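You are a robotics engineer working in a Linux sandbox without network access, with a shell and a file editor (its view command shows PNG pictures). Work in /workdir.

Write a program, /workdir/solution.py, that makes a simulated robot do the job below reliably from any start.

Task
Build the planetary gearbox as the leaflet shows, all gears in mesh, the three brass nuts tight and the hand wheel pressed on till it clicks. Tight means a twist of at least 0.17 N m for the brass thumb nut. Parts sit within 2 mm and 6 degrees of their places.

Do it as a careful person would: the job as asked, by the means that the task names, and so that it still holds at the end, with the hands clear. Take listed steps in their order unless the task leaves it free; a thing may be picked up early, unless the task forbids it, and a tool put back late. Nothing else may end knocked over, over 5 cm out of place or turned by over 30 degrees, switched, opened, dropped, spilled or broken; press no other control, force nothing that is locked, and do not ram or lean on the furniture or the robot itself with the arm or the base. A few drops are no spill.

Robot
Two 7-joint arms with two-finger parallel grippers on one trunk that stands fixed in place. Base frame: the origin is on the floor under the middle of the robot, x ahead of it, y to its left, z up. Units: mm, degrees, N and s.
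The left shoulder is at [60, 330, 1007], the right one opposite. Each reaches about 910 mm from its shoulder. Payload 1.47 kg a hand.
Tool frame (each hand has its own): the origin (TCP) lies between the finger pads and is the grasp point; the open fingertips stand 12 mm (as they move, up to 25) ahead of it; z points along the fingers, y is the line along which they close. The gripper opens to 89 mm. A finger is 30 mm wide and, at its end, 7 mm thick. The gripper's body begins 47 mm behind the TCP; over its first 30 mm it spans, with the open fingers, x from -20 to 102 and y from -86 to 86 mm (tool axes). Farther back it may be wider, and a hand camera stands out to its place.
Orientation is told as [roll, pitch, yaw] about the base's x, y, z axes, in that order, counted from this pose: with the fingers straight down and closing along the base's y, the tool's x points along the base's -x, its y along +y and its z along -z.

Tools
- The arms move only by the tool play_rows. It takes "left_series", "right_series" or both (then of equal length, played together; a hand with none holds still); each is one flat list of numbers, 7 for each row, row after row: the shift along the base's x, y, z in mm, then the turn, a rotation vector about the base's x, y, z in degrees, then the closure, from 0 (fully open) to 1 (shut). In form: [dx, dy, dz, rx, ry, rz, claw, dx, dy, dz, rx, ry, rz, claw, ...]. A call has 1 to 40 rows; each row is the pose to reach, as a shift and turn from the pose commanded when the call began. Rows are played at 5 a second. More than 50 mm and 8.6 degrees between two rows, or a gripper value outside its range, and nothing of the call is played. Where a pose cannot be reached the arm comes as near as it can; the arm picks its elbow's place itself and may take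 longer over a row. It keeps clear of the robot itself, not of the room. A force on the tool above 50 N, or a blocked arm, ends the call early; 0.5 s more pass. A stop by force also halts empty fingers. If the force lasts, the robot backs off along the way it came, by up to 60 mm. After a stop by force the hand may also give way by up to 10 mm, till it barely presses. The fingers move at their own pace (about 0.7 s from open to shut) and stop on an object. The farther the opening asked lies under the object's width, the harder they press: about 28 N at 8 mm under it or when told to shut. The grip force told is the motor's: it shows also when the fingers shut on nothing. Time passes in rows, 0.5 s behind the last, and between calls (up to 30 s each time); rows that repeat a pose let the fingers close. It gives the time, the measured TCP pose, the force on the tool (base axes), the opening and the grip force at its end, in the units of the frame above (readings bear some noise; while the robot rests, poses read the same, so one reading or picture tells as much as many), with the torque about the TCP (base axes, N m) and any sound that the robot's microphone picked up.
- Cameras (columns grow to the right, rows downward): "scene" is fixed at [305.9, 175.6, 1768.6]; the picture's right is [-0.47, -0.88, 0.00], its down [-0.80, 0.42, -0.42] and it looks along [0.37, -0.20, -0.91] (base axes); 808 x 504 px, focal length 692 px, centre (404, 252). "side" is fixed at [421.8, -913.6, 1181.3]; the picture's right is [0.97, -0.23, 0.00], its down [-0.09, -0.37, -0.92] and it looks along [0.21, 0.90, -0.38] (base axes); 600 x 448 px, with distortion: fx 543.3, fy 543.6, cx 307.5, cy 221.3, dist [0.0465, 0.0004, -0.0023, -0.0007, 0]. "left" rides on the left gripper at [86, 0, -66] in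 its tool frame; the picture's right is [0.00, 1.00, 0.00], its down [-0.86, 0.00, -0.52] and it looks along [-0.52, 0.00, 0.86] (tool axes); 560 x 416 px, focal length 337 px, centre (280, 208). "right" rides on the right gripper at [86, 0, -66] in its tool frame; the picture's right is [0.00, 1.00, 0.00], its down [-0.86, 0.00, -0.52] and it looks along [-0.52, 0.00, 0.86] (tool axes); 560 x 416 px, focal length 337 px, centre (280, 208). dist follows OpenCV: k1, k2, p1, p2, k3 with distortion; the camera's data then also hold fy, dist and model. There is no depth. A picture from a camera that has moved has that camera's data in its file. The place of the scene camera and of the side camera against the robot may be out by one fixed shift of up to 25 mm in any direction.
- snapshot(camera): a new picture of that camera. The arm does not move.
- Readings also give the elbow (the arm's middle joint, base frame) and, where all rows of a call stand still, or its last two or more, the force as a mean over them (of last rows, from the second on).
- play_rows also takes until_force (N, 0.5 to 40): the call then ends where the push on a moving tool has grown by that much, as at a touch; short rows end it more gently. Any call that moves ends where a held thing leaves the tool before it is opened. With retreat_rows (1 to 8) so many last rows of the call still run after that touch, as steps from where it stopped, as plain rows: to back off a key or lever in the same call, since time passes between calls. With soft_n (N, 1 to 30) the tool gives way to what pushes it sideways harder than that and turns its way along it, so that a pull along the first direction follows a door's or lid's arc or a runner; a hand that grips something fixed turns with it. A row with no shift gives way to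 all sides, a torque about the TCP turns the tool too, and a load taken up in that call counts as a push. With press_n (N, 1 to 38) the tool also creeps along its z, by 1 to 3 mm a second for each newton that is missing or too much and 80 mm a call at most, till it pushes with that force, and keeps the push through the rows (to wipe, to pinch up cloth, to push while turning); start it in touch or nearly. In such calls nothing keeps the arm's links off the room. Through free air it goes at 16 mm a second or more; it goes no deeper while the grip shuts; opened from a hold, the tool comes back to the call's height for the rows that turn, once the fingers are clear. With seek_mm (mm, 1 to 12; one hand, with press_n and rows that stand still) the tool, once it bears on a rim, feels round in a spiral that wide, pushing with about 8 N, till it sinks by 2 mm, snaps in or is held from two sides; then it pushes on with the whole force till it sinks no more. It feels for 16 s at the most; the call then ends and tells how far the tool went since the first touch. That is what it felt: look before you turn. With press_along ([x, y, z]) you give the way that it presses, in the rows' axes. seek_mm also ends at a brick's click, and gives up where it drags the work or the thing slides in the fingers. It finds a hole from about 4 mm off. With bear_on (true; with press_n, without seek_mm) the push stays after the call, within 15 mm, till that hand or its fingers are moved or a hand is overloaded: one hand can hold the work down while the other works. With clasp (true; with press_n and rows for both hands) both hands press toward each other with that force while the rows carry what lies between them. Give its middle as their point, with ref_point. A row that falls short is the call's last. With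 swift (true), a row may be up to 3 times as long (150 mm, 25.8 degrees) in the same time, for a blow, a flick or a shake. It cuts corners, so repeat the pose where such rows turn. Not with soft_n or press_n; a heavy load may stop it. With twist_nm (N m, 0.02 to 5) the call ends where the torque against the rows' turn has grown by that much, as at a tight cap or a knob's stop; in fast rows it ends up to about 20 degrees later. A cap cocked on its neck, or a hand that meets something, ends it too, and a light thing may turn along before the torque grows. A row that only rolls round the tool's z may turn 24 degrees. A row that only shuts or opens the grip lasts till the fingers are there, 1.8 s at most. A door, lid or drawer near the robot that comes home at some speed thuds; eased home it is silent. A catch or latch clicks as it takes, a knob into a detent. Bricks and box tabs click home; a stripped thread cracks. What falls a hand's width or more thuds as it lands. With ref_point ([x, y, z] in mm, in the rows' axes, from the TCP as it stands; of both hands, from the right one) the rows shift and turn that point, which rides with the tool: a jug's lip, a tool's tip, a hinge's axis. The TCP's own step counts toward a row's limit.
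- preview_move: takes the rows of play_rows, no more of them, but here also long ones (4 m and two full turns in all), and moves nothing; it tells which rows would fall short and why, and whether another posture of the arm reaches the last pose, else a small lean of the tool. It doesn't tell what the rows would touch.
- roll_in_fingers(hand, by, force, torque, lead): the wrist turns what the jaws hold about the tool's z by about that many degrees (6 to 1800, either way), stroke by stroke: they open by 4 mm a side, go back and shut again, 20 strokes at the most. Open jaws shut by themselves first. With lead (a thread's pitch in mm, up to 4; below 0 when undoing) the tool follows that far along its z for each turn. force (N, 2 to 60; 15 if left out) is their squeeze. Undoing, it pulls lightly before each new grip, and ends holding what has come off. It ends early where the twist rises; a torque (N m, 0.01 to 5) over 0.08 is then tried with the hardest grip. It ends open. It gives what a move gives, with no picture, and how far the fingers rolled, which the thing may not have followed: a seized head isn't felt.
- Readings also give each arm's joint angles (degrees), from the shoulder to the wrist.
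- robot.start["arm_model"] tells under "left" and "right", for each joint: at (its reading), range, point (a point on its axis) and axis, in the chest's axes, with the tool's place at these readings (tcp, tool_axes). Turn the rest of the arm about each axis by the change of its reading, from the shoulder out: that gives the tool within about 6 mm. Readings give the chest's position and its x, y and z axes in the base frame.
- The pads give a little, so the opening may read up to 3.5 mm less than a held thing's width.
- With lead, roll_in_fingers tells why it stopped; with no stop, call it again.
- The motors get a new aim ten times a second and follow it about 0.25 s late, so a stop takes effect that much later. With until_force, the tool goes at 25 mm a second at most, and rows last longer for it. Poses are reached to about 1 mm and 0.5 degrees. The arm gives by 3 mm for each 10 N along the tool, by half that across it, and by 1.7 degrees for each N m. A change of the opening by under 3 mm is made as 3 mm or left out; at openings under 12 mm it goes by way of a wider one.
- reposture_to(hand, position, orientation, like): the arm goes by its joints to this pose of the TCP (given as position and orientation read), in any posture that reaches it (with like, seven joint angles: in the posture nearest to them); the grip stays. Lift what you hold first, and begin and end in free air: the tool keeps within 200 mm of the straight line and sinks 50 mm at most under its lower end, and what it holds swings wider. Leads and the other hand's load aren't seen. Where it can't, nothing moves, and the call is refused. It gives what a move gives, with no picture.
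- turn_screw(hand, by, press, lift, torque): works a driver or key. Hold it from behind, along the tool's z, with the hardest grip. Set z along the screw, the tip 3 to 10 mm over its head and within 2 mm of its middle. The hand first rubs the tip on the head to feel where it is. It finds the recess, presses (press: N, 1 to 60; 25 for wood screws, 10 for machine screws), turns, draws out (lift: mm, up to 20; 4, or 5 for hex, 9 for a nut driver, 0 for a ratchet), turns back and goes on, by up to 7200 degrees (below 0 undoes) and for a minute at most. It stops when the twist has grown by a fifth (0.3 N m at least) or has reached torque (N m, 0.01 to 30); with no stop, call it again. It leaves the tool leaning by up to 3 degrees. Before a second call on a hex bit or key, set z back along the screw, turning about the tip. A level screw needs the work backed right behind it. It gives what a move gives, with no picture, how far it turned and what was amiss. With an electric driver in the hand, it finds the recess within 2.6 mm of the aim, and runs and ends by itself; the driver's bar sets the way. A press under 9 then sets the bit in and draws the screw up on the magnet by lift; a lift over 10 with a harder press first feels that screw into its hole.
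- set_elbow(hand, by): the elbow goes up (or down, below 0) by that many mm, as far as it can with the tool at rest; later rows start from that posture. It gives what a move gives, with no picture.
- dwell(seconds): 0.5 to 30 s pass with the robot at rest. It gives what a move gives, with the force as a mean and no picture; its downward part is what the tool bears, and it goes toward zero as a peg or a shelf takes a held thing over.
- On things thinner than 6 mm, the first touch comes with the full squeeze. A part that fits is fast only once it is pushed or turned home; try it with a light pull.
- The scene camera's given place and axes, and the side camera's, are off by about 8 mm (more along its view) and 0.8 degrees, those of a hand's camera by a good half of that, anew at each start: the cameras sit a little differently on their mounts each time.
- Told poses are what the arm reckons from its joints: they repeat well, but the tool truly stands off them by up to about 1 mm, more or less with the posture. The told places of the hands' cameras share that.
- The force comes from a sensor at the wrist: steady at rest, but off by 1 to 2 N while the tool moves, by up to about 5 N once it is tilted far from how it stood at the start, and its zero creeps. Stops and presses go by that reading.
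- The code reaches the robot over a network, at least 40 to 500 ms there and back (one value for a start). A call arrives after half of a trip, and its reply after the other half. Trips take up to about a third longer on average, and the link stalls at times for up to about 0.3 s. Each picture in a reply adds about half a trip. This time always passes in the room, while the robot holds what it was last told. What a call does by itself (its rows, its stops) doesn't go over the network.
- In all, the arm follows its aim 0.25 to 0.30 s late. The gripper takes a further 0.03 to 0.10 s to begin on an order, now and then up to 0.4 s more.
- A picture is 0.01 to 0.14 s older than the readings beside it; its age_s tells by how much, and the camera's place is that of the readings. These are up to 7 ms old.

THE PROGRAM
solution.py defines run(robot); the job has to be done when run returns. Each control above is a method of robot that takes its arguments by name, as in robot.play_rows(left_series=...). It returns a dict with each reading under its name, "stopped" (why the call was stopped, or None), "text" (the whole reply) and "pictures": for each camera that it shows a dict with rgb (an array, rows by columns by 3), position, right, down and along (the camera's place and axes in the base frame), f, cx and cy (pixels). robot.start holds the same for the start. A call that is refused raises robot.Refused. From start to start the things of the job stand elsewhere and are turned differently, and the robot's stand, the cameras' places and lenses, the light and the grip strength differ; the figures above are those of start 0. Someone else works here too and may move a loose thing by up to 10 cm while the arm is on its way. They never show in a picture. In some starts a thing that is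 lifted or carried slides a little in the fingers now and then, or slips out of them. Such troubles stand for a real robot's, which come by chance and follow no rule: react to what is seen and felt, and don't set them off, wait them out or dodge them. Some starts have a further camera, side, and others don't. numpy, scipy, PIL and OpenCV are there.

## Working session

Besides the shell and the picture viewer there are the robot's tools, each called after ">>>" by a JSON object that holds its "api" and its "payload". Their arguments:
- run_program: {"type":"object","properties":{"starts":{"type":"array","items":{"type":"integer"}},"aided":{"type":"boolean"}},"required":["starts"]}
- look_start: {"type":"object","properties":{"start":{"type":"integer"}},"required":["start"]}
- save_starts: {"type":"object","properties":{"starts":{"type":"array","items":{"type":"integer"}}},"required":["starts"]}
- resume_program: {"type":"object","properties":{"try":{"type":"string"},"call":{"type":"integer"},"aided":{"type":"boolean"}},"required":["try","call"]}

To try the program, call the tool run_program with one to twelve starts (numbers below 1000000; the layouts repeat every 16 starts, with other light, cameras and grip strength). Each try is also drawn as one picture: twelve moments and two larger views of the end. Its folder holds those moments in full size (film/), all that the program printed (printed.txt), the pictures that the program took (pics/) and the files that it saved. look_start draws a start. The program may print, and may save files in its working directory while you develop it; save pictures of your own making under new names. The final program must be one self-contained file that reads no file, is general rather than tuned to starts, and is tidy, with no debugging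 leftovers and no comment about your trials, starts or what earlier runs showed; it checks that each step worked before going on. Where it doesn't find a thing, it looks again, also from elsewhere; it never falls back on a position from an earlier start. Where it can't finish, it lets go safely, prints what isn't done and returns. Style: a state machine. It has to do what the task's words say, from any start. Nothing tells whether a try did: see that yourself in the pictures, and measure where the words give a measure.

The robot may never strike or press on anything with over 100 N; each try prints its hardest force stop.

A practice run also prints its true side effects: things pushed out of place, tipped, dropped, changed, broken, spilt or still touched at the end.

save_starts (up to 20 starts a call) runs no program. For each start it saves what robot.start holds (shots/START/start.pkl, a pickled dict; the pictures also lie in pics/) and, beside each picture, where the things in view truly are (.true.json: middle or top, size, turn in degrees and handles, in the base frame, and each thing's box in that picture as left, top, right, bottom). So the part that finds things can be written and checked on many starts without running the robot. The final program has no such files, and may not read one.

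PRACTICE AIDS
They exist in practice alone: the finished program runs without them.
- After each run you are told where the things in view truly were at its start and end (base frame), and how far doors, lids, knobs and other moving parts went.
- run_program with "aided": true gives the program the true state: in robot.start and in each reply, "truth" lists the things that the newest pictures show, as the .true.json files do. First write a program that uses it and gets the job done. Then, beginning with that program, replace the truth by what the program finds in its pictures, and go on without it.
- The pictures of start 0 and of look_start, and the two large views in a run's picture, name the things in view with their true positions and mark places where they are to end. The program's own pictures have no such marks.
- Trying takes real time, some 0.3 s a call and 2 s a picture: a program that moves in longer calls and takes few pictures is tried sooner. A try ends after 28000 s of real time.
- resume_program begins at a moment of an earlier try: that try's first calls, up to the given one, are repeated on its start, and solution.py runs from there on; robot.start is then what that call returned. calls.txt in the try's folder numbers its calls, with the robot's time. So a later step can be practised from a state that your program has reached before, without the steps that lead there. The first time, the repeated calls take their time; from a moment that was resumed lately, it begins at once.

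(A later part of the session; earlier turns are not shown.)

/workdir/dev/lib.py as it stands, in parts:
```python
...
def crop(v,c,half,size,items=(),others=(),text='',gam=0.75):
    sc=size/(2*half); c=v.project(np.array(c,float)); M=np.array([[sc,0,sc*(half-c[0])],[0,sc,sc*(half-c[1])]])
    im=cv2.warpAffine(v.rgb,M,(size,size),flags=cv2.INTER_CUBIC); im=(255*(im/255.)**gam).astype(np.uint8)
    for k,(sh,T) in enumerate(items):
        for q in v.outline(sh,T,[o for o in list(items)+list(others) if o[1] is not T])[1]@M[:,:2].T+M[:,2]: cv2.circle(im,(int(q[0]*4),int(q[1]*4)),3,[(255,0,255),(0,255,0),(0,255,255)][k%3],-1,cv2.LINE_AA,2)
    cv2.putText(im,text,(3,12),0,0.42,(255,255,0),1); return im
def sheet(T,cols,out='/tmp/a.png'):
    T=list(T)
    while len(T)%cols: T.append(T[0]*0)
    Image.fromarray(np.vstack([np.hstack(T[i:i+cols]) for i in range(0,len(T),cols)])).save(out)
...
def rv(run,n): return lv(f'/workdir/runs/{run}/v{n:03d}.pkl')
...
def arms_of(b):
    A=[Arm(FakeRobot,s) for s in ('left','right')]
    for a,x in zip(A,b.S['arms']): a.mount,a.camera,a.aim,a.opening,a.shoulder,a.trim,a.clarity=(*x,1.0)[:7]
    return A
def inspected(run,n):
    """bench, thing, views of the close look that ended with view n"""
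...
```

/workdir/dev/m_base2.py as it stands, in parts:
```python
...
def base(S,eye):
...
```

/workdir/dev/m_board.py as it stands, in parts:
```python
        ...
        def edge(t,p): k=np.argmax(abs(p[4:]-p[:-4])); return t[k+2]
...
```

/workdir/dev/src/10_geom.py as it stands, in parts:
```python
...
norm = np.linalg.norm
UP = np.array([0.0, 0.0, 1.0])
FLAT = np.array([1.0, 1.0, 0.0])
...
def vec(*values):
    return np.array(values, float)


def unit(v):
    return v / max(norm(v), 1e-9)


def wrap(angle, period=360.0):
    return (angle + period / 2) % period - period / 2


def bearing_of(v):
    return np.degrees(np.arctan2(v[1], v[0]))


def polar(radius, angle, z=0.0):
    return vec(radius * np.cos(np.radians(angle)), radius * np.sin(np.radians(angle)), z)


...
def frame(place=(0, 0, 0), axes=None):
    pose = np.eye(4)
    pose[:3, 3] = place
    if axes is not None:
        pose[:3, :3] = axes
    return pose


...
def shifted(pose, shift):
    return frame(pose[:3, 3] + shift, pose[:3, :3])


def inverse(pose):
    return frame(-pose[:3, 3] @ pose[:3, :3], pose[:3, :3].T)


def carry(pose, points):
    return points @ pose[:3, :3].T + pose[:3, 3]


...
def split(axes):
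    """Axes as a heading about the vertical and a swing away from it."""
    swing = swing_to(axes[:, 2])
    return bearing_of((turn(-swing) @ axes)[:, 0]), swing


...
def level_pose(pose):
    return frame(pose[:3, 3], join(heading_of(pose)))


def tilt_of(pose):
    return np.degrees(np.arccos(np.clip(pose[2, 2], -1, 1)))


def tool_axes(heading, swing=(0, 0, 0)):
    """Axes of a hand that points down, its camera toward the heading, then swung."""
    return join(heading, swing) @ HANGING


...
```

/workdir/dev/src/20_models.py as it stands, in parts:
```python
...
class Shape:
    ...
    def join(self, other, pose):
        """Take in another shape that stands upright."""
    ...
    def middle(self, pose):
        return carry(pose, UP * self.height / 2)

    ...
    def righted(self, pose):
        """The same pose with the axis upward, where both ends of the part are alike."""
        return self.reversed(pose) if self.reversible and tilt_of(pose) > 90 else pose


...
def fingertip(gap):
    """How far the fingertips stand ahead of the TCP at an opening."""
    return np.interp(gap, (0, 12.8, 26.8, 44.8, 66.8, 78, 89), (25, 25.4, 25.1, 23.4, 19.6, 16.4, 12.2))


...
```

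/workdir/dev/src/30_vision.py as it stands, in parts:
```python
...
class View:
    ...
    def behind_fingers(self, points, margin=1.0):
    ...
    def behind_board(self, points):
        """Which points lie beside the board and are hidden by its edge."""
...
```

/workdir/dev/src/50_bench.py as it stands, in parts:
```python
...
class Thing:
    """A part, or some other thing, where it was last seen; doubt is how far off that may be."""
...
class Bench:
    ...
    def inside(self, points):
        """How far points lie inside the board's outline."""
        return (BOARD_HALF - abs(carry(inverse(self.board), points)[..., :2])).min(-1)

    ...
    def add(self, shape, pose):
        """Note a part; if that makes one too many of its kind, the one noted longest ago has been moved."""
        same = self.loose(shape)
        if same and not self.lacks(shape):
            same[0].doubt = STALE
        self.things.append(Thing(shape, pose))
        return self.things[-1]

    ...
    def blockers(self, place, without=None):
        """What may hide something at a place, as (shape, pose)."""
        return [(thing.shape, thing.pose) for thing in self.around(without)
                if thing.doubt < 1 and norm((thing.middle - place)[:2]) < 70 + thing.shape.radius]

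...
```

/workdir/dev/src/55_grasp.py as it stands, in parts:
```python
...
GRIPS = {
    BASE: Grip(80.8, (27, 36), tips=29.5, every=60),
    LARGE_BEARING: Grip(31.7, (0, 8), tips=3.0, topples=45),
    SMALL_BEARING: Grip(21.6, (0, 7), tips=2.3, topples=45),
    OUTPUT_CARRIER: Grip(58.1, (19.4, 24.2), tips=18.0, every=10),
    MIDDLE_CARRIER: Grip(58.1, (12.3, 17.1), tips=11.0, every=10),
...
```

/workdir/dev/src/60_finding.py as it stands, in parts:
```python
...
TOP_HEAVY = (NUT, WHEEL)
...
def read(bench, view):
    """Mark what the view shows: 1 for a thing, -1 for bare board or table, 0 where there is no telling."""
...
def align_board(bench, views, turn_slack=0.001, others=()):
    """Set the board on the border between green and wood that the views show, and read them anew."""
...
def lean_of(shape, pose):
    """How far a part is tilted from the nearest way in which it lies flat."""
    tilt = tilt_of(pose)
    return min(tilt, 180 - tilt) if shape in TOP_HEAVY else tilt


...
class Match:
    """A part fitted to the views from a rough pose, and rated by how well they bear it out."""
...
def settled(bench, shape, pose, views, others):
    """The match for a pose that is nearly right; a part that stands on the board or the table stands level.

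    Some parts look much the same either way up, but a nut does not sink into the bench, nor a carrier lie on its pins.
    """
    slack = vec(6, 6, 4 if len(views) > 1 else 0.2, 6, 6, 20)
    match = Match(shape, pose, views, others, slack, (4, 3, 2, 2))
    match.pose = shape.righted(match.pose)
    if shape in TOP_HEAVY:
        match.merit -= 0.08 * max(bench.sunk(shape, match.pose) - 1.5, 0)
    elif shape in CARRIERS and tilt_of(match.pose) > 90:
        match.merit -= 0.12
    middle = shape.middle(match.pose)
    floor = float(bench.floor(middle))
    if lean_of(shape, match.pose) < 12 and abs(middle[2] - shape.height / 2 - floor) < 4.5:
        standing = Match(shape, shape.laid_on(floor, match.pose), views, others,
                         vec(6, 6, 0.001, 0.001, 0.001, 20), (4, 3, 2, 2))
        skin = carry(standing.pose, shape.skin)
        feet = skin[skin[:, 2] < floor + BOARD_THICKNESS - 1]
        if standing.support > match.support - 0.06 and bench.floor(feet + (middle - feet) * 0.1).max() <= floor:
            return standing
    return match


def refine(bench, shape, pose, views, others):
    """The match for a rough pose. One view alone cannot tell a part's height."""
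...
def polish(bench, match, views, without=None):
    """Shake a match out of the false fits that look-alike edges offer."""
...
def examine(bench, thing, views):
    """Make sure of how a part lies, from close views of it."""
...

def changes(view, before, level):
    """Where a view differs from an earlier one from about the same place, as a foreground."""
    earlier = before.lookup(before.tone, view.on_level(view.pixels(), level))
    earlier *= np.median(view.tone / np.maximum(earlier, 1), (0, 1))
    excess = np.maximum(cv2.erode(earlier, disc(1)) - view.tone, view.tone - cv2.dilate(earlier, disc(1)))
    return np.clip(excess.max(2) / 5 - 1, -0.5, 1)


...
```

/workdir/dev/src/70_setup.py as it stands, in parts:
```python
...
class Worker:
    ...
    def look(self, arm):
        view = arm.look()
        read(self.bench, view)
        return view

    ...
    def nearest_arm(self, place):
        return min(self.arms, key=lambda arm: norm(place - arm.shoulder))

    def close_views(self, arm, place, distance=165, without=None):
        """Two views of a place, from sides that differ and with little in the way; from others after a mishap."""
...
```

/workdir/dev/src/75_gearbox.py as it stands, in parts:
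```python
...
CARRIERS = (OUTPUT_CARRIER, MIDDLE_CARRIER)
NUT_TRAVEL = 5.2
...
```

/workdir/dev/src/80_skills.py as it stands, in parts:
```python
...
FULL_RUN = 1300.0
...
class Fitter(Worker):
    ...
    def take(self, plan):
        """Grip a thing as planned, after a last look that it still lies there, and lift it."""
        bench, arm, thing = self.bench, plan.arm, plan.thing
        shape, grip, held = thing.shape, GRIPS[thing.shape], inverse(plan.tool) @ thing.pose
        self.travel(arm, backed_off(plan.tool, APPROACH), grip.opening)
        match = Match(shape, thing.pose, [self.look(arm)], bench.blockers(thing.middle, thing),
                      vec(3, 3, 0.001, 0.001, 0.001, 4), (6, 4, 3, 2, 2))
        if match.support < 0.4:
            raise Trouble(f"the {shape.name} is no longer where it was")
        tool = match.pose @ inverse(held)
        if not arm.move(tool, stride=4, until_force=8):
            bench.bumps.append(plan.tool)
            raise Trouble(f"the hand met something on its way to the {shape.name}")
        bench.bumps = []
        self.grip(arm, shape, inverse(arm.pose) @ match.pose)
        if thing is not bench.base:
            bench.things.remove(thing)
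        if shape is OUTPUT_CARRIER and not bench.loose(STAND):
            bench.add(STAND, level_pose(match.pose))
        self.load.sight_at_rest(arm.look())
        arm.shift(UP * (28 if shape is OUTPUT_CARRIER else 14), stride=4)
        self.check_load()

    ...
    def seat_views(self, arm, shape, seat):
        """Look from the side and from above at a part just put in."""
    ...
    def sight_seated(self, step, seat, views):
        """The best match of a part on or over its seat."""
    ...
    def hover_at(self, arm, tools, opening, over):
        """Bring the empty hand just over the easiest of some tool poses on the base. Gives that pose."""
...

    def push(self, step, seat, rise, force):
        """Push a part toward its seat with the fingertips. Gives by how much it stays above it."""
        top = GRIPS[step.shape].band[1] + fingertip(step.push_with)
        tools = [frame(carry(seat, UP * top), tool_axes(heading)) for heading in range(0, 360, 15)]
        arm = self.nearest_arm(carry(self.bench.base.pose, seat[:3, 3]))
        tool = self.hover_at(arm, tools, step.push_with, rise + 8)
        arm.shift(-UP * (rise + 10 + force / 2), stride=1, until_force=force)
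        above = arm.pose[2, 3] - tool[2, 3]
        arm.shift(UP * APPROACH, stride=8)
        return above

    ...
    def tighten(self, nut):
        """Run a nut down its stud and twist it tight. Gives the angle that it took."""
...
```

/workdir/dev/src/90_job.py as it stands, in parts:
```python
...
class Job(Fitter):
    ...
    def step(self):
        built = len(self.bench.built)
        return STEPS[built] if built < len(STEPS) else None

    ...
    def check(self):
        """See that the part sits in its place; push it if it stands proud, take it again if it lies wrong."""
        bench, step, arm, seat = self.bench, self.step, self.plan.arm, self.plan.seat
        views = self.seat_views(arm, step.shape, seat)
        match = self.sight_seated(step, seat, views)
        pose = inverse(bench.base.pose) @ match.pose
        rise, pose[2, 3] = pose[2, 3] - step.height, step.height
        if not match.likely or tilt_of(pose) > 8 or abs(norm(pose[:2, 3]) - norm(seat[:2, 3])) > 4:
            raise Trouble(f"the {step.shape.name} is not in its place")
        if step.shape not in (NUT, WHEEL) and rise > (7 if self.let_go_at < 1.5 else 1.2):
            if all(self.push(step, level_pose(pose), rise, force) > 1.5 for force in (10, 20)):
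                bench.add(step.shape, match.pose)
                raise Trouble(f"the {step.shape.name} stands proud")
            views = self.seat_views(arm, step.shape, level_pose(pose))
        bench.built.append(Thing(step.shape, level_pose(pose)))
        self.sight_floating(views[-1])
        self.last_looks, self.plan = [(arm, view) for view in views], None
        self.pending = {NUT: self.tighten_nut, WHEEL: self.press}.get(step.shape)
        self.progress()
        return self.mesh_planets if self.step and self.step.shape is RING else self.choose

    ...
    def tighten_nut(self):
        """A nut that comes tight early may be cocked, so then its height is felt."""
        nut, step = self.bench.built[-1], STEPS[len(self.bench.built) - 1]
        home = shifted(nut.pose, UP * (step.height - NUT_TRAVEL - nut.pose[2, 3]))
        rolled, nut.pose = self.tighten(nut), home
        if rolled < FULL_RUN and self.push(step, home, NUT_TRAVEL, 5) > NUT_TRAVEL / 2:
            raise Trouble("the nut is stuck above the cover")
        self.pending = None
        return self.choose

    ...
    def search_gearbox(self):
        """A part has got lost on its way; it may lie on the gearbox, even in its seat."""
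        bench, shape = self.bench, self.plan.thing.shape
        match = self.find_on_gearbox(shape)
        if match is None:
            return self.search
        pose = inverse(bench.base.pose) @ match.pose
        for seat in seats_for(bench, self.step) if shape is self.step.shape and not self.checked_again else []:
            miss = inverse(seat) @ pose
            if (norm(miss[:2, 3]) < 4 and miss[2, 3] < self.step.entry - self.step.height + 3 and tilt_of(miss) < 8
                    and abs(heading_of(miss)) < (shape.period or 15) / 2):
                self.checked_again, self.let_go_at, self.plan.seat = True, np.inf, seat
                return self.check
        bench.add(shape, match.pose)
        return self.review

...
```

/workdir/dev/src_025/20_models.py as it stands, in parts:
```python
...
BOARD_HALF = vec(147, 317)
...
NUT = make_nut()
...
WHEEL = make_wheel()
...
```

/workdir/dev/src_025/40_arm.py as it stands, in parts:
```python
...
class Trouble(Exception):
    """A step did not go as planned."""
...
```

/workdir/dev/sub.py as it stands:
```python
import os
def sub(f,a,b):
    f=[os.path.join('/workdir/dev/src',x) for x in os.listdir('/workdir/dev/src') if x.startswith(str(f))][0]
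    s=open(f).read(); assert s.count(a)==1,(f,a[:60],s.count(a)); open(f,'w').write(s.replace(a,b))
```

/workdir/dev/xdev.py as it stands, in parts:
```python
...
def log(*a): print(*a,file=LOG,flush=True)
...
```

View /tmp/a.png

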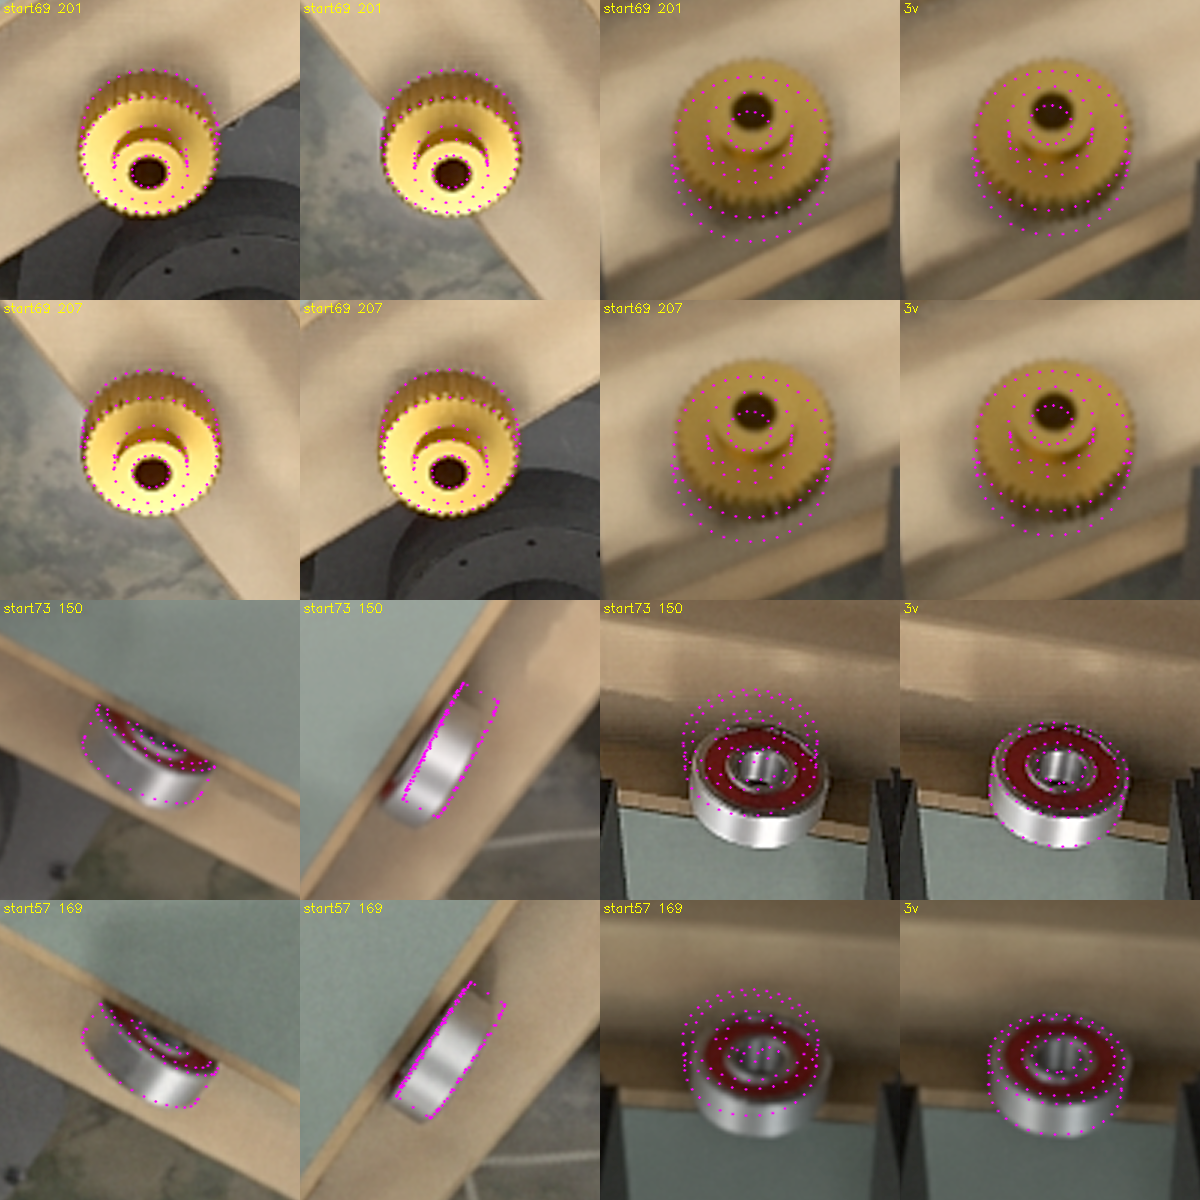

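```bash
cd /workdir/dev; cat > /tmp/e.py <<'E'
from sub import sub
sub(60,'''    Some parts look much the same either way up, but a nut does not sink into the bench, nor a carrier lie on its pins.
    """
    slack = vec(6, 6, 4 if len(views) > 1 else 0.2, 6, 6, 20)
    match = Match(shape, pose, views, others, slack, (4, 3, 2, 2))
    match.pose = shape.righted(match.pose)
    if shape in TOP_HEAVY:
        match.merit -= 0.08 * max(bench.sunk(shape, match.pose) - 1.5, 0)
    elif shape in CARRIERS and tilt_of(match.pose) > 90:
        match.merit -= 0.12
''','''    Some poses look much the same, but a part does not sink into the bench, nor a carrier lie on its pins.
    """
    slack = vec(6, 6, 4 if len(views) > 1 else 0.2, 6, 6, 20)
    match = Match(shape, pose, views, others, slack, (4, 3, 2, 2))
    sunk = bench.sunk(shape, match.pose)
    if 0.8 < sunk < 6 and lean_of(shape, match.pose) > 12:
        sight = sum(unit(view.eye - match.pose[:3, 3]) for view in views)
        lifted = Match(shape, shifted(match.pose, sight * sunk / sight[2]), views, others,
                       vec(6, 6, 0.1, 6, 6, 20), (4, 3, 2, 2))
        if lifted.support > match.support - 0.05 and bench.sunk(shape, lifted.pose) < sunk / 2:
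            match = lifted
    match.pose = shape.righted(match.pose)
    match.merit -= 0.08 * max(bench.sunk(shape, match.pose) - 1.5, 0)
    if shape in CARRIERS and tilt_of(match.pose) > 90:
        match.merit -= 0.12
''')
sub(60,'''def changes(view, before, level):''','''def last_look(bench, thing, view):
    """The match of a thing in the view of the hand that is about to take it, which may see it a little aside."""
    others, best = bench.blockers(thing.middle, thing), None
    for shift in [0 * UP] + [polar(2.5, angle) for angle in range(0, 360, 60)]:
        match = Match(thing.shape, shifted(thing.pose, shift), [view], others,
                      vec(3, 3, 0.001, 0.001, 0.001, 4), (6, 4, 3, 2, 2))
        if best is None or match.support > best.support + 0.08:
            best = match
    return best


def changes(view, before, level):''')
sub(80,'''        match = Match(shape, thing.pose, [self.look(arm)], bench.blockers(thing.middle, thing),
                      vec(3, 3, 0.001, 0.001, 0.001, 4), (6, 4, 3, 2, 2))
''','''        match = last_look(bench, thing, self.look(arm))
''')
sub(80,'''    def push(self, step, seat, rise, force):
        """Push a part toward its seat with the fingertips. Gives by how much it stays above it."""
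        top = GRIPS[step.shape].band[1] + fingertip(step.push_with)
        tools = [frame(carry(seat, UP * top), tool_axes(heading)) for heading in range(0, 360, 15)]
        arm = self.nearest_arm(carry(self.bench.base.pose, seat[:3, 3]))
        tool = self.hover_at(arm, tools, step.push_with, rise + 8)
        arm.shift(-UP * (rise + 10 + force / 2), stride=1, until_force=force)
''','''    def push(self, step, pose, height, force):
        """Push a part down to a height with the fingertips. Gives by how much it stays above that.

        Shut fingers are set along the slope of a cocked part, to meet its high side first.
        """
        shape, headings = step.shape, np.arange(0, 360, 15)
        if tilt_of(pose) > 4 and not step.push_with:
            headings = headings[abs(wrap(headings - bearing_of(pose[:3, 2]), 180)) < 25]
        place = shape.middle(pose) * FLAT + UP * (height + GRIPS[shape].band[1] + fingertip(step.push_with))
        rise = pose[2, 3] - height + shape.radius * norm(pose[:2, 2])
        arm = self.nearest_arm(carry(self.bench.base.pose, place))
        tool = self.hover_at(arm, [frame(place, tool_axes(heading)) for heading in headings], step.push_with, rise + 8)
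        arm.shift(-UP * (rise + 10 + force / 2), stride=1, until_force=force)
''')
sub(90,'''        pose = inverse(bench.base.pose) @ match.pose
        rise, pose[2, 3] = pose[2, 3] - step.height, step.height
        if not match.likely or tilt_of(pose) > 8 or abs(norm(pose[:2, 3]) - norm(seat[:2, 3])) > 4:
            raise Trouble(f"the {step.shape.name} is not in its place")
        if step.shape not in (NUT, WHEEL) and rise > (7 if self.let_go_at < 1.5 else 1.2):
            if all(self.push(step, level_pose(pose), rise, force) > 1.5 for force in (10, 20)):
                bench.add(step.shape, match.pose)
                raise Trouble(f"the {step.shape.name} stands proud")
            views = self.seat_views(arm, step.shape, level_pose(pose))
        bench.built.append(Thing(step.shape, level_pose(pose)))
''','''        pose, slides = inverse(bench.base.pose) @ match.pose, step.shape not in (NUT, WHEEL)
        if not match.likely or tilt_of(pose) > (20 if slides else 8) or abs(norm(pose[:2, 3]) - norm(seat[:2, 3])) > 4:
            raise Trouble(f"the {step.shape.name} is not in its place")
        if slides and (pose[2, 3] - step.height > (7 if self.let_go_at < 1.5 else 1.2) or tilt_of(pose) > 6):
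            if all(self.push(step, pose, step.height, force) > 1.5 for force in (10, 20, 30)):
                bench.add(step.shape, match.pose)
                raise Trouble(f"the {step.shape.name} stands proud")
            views = self.seat_views(arm, step.shape, seat)
            match = self.sight_seated(step, seat, views)
            pose = inverse(bench.base.pose) @ match.pose if match.likely else pose
        bench.built.append(Thing(step.shape, level_pose(shifted(pose, UP * (step.height - pose[2, 3])))))
''')
sub(90,'''        home = shifted(nut.pose, UP * (step.height - NUT_TRAVEL - nut.pose[2, 3]))
        rolled, nut.pose = self.tighten(nut), home
        if rolled < FULL_RUN and self.push(step, home, NUT_TRAVEL, 5) > NUT_TRAVEL / 2:
''','''        start, home = (shifted(nut.pose, UP * (step.height - run - nut.pose[2, 3])) for run in (0, NUT_TRAVEL))
        rolled, nut.pose = self.tighten(nut), home
        if rolled < FULL_RUN and self.push(step, start, home[2, 3], 5) > NUT_TRAVEL / 2:
''')
sub(90,"+ 3 and tilt_of(miss) < 8\n","+ 3 and tilt_of(miss) < 15\n")
E
PYTHONPATH=. python3 /tmp/e.py; cat > t_exam2.py <<'E'
exec(open('/workdir/dev/lib.py').read())
# examine anew what was seen leaning; judge old and new pose by the last look of the take that followed
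for run in sys.argv[1:]:
    out=[]; L=open(f'/workdir/runs/{run}/log.txt').read().split('\n')
    for i,l in enumerate(L):
        m=re.match(r'\s+inspect (.*) v(\d+) \[([-\d. ]+)\] h\S+ t([\d.]+)',l)
        if not m or float(m.group(4))<3 or not any(' fetch ' in x or ' move_part ' in x for x in L[i+1:i+3]): continue
        n=int(m.group(2)); b,t,V=inspected(run,n); v3=rv(run,n+1); read(b,v3)
        m0=Match(t.shape,t.pose,[v3],b.blockers(t.middle,t),vec(3,3,.001,.001,.001,4),(6,4,3,2,2)); old=t.pose
        if abs(b.inside(t.middle))<40+t.shape.radius: align_board(b,V,others=b.blockers(t.middle))
        ok=examine(b,t,V); m1=last_look(b,t,v3)
        d0,d1=norm((m0.pose-old)[:3,3]),norm((m1.pose-t.pose)[:3,3])
        out.append('.' if ok and abs(m1.support-m0.support)<.05 and abs(d1-d0)<.8 else f" {t.shape.name} v{n} {'' if ok else 'UNSURE'} t{tilt_of(old):.0f}>{tilt_of(t.pose):.0f} s{m0.support:.2f}>{m1.support:.2f} d{d0:.1f}>{d1:.1f} ")
    print(run[4:],''.join(out),flush=True)
E
python3 t_exam2.py $(cd ../runs; ls -d 025_* 022_start3*) > /tmp/o1 2>&1 & python3 t_exam2.py $(cd ../runs; ls -d 023_* 022_start4*) >/tmp/o2 2>&1; wait; cat /tmp/o1 /tmp/o2
```

```text
start33 .
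start34 ......
start37 .... nut v184  t91>88 s0.71>0.77 d1.2>1.4 
start38 .....
start39 ...
start64 ...
start65 
start67 ..
start69 ... nut v201  t180>180 s0.29>0.81 d0.6>3.1  nut v207  t180>180 s0.32>0.76 d0.8>3.0  nut v213  t180>180 s0.27>0.83 d1.0>2.8 ...
start70 ....
start71 .
start72  output carrier v48  t38>39 s0.70>0.54 d1.0>0.8 .....
start73 .. small bearing v150  t83>82 s0.39>0.57 d1.2>2.4 .
start74 ...
start75 ...
start79 ...
start40 .....
start41 .. small bearing v153  t82>82 s0.54>0.53 d2.2>1.3  small bearing v160  t86>87 s0.49>0.57 d1.0>1.2 
start42 .. nut v203  t90>90 s0.76>0.84 d1.8>1.5 
start43 ...
start46 ...
start47 . nut v175  t178>180 s0.64>0.69 d1.6>1.4 ...
start48 ...
start50 ... nut v223  t88>89 s0.79>0.70 d0.9>1.2 
start51 ..
start52 
start54 . planet v68  t89>90 s0.63>0.69 d1.5>0.8 ..
start57 .. small bearing v169  t84>84 s0.31>0.58 d1.3>2.5 . small bearing v189  t86>90 s0.62>0.69 d1.3>1.3 
start58 .
start60 ...
start61 ....
start62 ....
start63  large bearing v28  t32>32 s0.59>0.67 d1.5>1.9  nut v168  t178>180 s0.67>0.73 d0.3>0.5 ...
```

```bash
cd /workdir/dev; ./py <<'E'
T=[]
for run,n in (('025_start73',150),('023_start57',169),('022_start41',153),('022_start41',160),('023_start57',176)):
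    b,t,V=inspected(run,n); align_board(b,V,others=b.blockers(t.middle)); v3=rv(run,n+1); read(b,v3); P0=t.pose
    def d(m): return f"{m.shape.middle(m.pose).round(1)} t{tilt_of(m.pose):.0f} az{bearing_of(m.pose[:3,2]):.0f} s{m.support:.2f} f{m.fill:.2f} d{m.discord:.1f} m{m.merit:.2f} sunk{b.sunk(m.shape,m.pose):.1f}"
    m3=polish(b,refine(b,t.shape,t.pose,V+[v3],[]),V+[v3],t); print(run,n,'3v',d(m3))
    examine(b,t,V); print('   exam',d(settled(b,t.shape,t.pose,V,[])))
    print('   from3',d(settled(b,t.shape,m3.pose,V,[])))
    for k in (0,1):
        t.pose=P0; W=[V[k],v3]; examine(b,t,W); print('   with v3',d(settled(b,t.shape,t.pose,W,[])))
    for v in V+[v3]: T.append(crop(v,t.middle,45,200,[(t.shape,m3.pose)],text=f'{run[4:]} {n}'))
sheet(T,6)
E
```

```text
025_start73 150 3v [529.2 -37.3 750.3] t90 az-180 s0.67 f0.57 d0.3 m2.37 sunk-0.2
   exam [527.5 -37.8 749.9] t82 az-175 s0.62 f0.63 d0.1 m2.35 sunk-0.1
   from3 [528.9 -37.5 749.9] t88 az-179 s0.60 f0.57 d0.1 m2.20 sunk-0.4
   with v3 [529.  -37.2 751.1] t87 az-1 s0.69 f0.51 d0.1 m2.42 sunk0.0
   with v3 [529.2 -37.4 750.5] t90 az-0 s0.70 f0.63 d0.3 m2.46 sunk-0.2
023_start57 169 3v [530.2 -37.6 750.9] t88 az1 s0.56 f0.54 d0.6 m2.26 sunk0.3
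   exam [528.6 -37.9 750.1] t84 az-177 s0.72 f0.59 d0.2 m2.43 sunk-0.0
   from3 [529.6 -37.8 750.2] t89 az0 s0.65 f0.49 d0.0 m2.24 sunk-0.4
   with v3 [530.1 -37.2 752. ] t90 az177 s0.56 f0.49 d0.1 m2.26 sunk0.4
   with v3 [530.1 -37.7 751.2] t88 az1 s0.59 f0.62 d0.5 m2.33 sunk0.3
022_start41 153 3v [529.3 -36.6 751.1] t86 az179 s0.61 f0.61 d0.4 m2.37 sunk-0.4
   exam [528.7 -36.7 750.5] t82 az177 s0.66 f0.65 d0.0 m2.40 sunk0.4
   from3 [528.9 -36.7 750.1] t86 az179 s0.65 f0.62 d0.3 m2.37 sunk0.7
   with v3 [529.3 -36.2 751.3] t86 az179 s0.62 f0.65 d0.3 m2.43 sunk-0.5
   with v3 [529.9 -36.8 750.9] t86 az-2 s0.58 f0.56 d0.2 m2.30 sunk-0.1
022_start41 160 3v [530.1 -36.8 751.4] t89 az-179 s0.65 f0.56 d0.4 m2.31 sunk-0.7
   exam [529.2 -37.9 750.8] t85 az-175 s0.58 f0.57 d0.4 m2.21 sunk0.1
   from3 [530.2 -37.2 751.3] t90 az1 s0.64 f0.50 d0.3 m2.23 sunk-0.7
   with v3 [530.2 -36.7 751.1] t89 az-180 s0.66 f0.66 d0.2 m2.37 sunk-0.5
   with v3 [530.  -36.6 752. ] t89 az-179 s0.68 f0.51 d0.3 m2.36 sunk-0.9
023_start57 176 3v [529.9 -37.3 751.7] t89 az-180 s0.66 f0.55 d0.5 m2.35 sunk-0.3
   exam [529.5 -37.4 750.8] t90 az180 s0.68 f0.52 d0.0 m2.27 sunk-0.6
   from3 [529.5 -37.4 750.8] t89 az180 s0.69 f0.52 d0.1 m2.28 sunk-0.6
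   with v3 [529.8 -37.5 752. ] t90 az-180 s0.68 f0.61 d0.4 m2.44 sunk-0.3
   with v3 [529.9 -37.1 752. ] t89 az179 s0.63 f0.53 d0.1 m2.34 sunk-0.1
```

View /tmp/a.png

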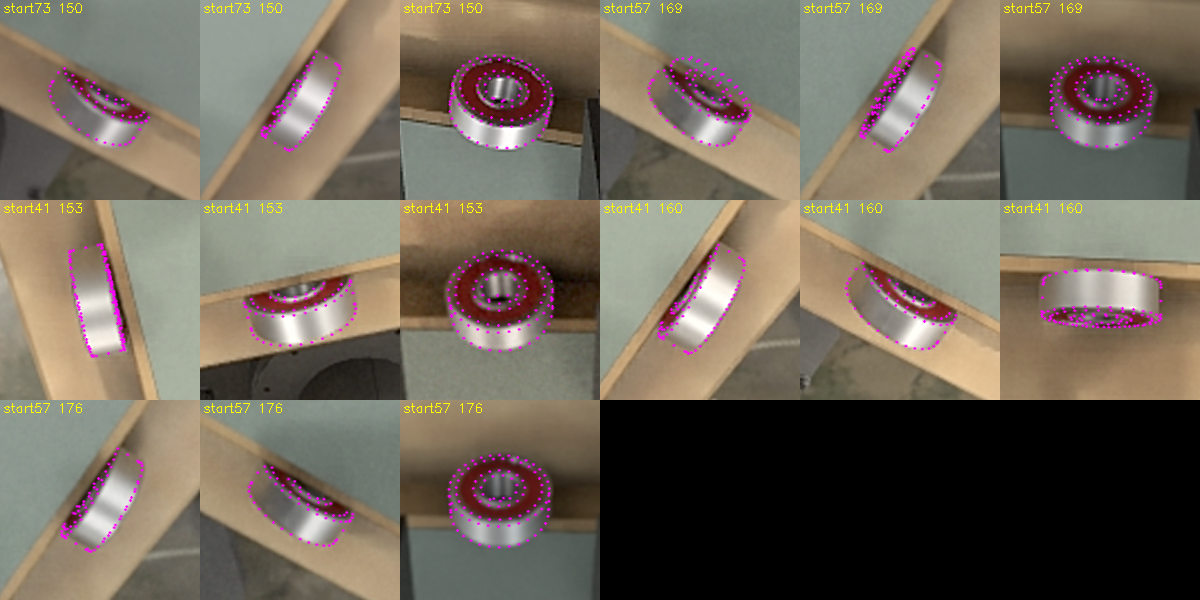

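```bash
cd /workdir/dev; cat > /tmp/e.py <<'E'
from sub import sub
sub(30,'''    def behind_board(self, points):
        """Which points lie beside the board and are hidden by its edge."""
        if self.board is None:
            return np.zeros(len(points), bool)
        top = self.board[2, 3]
        crossings = points + (self.eye - points) * (top - points[:, 2:]) / (self.eye[2] - points[:, 2:])
        over = (abs(carry(inverse(self.board), np.array([points, crossings]))[..., :2]) < BOARD_HALF).all(-1)
        return (points[:, 2] < top - 1) & ~over[0] & over[1]

''','')
sub(30,'''class View:
''','''def behind_board(board, points, eye):
    """Which points lie beside the board and are hidden from the eye by its edge."""
    top = board[2, 3]
    crossings = points + (eye - points) * (top - points[:, 2:]) / (eye[2] - points[:, 2:])
    inside = (BOARD_HALF - abs(carry(inverse(board), np.array([points, crossings]))[..., :2])).min(-1)
    return (points[:, 2] < top - 1) & (inside[0] < 2) & (inside[1] > 0)


class View:
''')
sub(30,'''        seen &= ~self.behind_fingers(points) & ~self.behind_board(points)
''','''        seen &= ~self.behind_fingers(points)
        if self.board is not None:
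            seen &= ~behind_board(self.board, points, self.eye)
''')
sub(70,'''                         for shape, other in self.bench.blockers(place, without))
''','''                         for shape, other in self.bench.blockers(place, without))
            hidden += behind_board(self.bench.board, np.vstack([points, (points + place) / 2]) - UP * 4, eye).mean()
''')
E
PYTHONPATH=. python3 /tmp/e.py; ./py <<'E'
class W(Worker):
    def __init__(s,b): s.bench=b; s.arms=arms_of(b); s.misses=s.troubles=0
    def look_from(s,arm,pose): return (pose@arm.camera)[:3,3]
for run,n in (('025_start73',150),('025_start70',187),('023_start50',197),('025_start79',179),('025_start71',118),('025_start69',201),('023_start62',153)):
    b,t,V=inspected(run,n); w=W(b); p=t.middle
    print(run,n,t.shape.name,[(v.eye-p).round() for v in V],'->',[(e-p).round() for e in w.close_views(w.nearest_arm(p),p,155+t.shape.radius,t)])
E
sed -n 1,12p ../runs/025_start75/log.txt | cut -c1-250; grep -n -B4 TROUBLE ../runs/025_start70/log.txt | grep -E "stop|TROUBLE" | cut -c1-170
```

```text
025_start73 150 small bearing [array([ 74.,  39., 146.]), array([ 32., -75., 145.])] -> [array([-19., -83., 142.]), array([-56.,  66., 141.])]
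025_start70 187 small bearing [array([ 89., -16., 143.]), array([-18., -90., 142.])] -> [array([-70., -50., 142.]), array([-50.,  70., 142.])]
023_start50 197 nut [array([ 75., -46., 144.]), array([-66., -64., 141.])] -> [array([-40.,  96., 130.]), array([ 84.,  20., 143.])]
025_start79 179 small bearing [array([ 61., -42., 149.]), array([  8.,  72., 149.])] -> [array([  5.,  70., 150.]), array([-49., -92., 129.])]
025_start71 118 planet [array([ 86., -10., 143.]), array([-10., -88., 142.])] -> [array([ -9., -86., 143.]), array([ 86.,  -9., 143.])]
025_start69 201 nut [array([ 70., -46., 150.]), array([ 45.,  71., 150.])] -> [array([ 85.,  16., 143.]), array([ 16., -85., 143.])]
023_start62 153 small bearing [array([ 71., -37., 142.]), array([-38., -70., 143.])] -> [array([-39., -77., 142.]), array([-27.,  81., 142.])]
  !short t50.1 p[695.4  53.8 788.2] F[0.8 0.1 0.3] M[0.0, 0.13, 0.0] g0.0/23.5  
       [ 1.7  5.8 -6.6]
TROUBLE start the left arm did not get through [9, -5]
CHECK 17 t50 recover large bearing
  !stop t100.1 p[664.   58.5 778.3] F[0.2 0.  0.7] M[0.0, 0.05, -0.01] g0.0/22.9 stopped in row 17 (left hand): the force on the tool changed 
       [ 0.2  0.5 14.1]
  clarity left 0.94 level 753.50
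  !stop t164.2 p[644.4  27.7 778. ] F[ 0.  -0.2  0.7] M[0.01, 0.0, 0.0] g0.0/22.6 stopped in row 17 (right hand): the force on the tool change 
       [ 0.7 -0.1 14.6]
  clarity right 1.00 level 753.20
  things riri777,66 riri793,274t12 mica607,-42 ouca682,-274 hawh537,-243t21 nunu684,-159 nunu666,-405 plpl630,-205 nunu579,-369 plpl706,162 plpl603,79 plpl555,286 plpl823,-21 plpl626,289 smbe541,-147t54 nunu542,-144t91 coco791,-379 stst787,-207 labe5
CHECK 67 t185 make_room large bearing
36-  !stop t255.0 p[ 630.9 -139.4  853.4] F[ 0.1 -0.4 -0.5] M[0.04, 0.03, 0.01] g13.6/0.0 stopped in row 4 (right hand): the held thing left the tool; 
37-      stopped in row 4 (right hand): the held thing left the tool; the commanded pose is now the measured one [-101.   200.9   58.6]
38:TROUBLE move_part the right arm did not get through [-4, -13]
319-  !stop t1253.7 p[601.4  -32.9  907.32] F[ 0.7 -1.3 -0.9] M[0.22, 0.11, 0.0] g0.0/22.6 stopped in row 12 (right hand): the held thing left the tool {'stops so far': '
320-      stopped in row 12 (right hand): the held thing left the tool; the commanded pose is now the measured one [-16.2 -48.3  25.3]
321:TROUBLE fit_part the right arm did not get through [11, 14]
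465-  !stop t1952.7 p[ 699.6  -336.6   818.12] F[ 0.  -1.2 -0.7] M[0.16, 0.04, -0.02] g13.9/0.1 stopped in row 11 (right hand): the held thing left the tool {'stops so fa
466-      stopped in row 11 (right hand): the held thing left the tool; the commanded pose is now the measured one [  37.2 -351.3  -60.8]
467:TROUBLE fit_part the right arm did not get through [0, 8]
```

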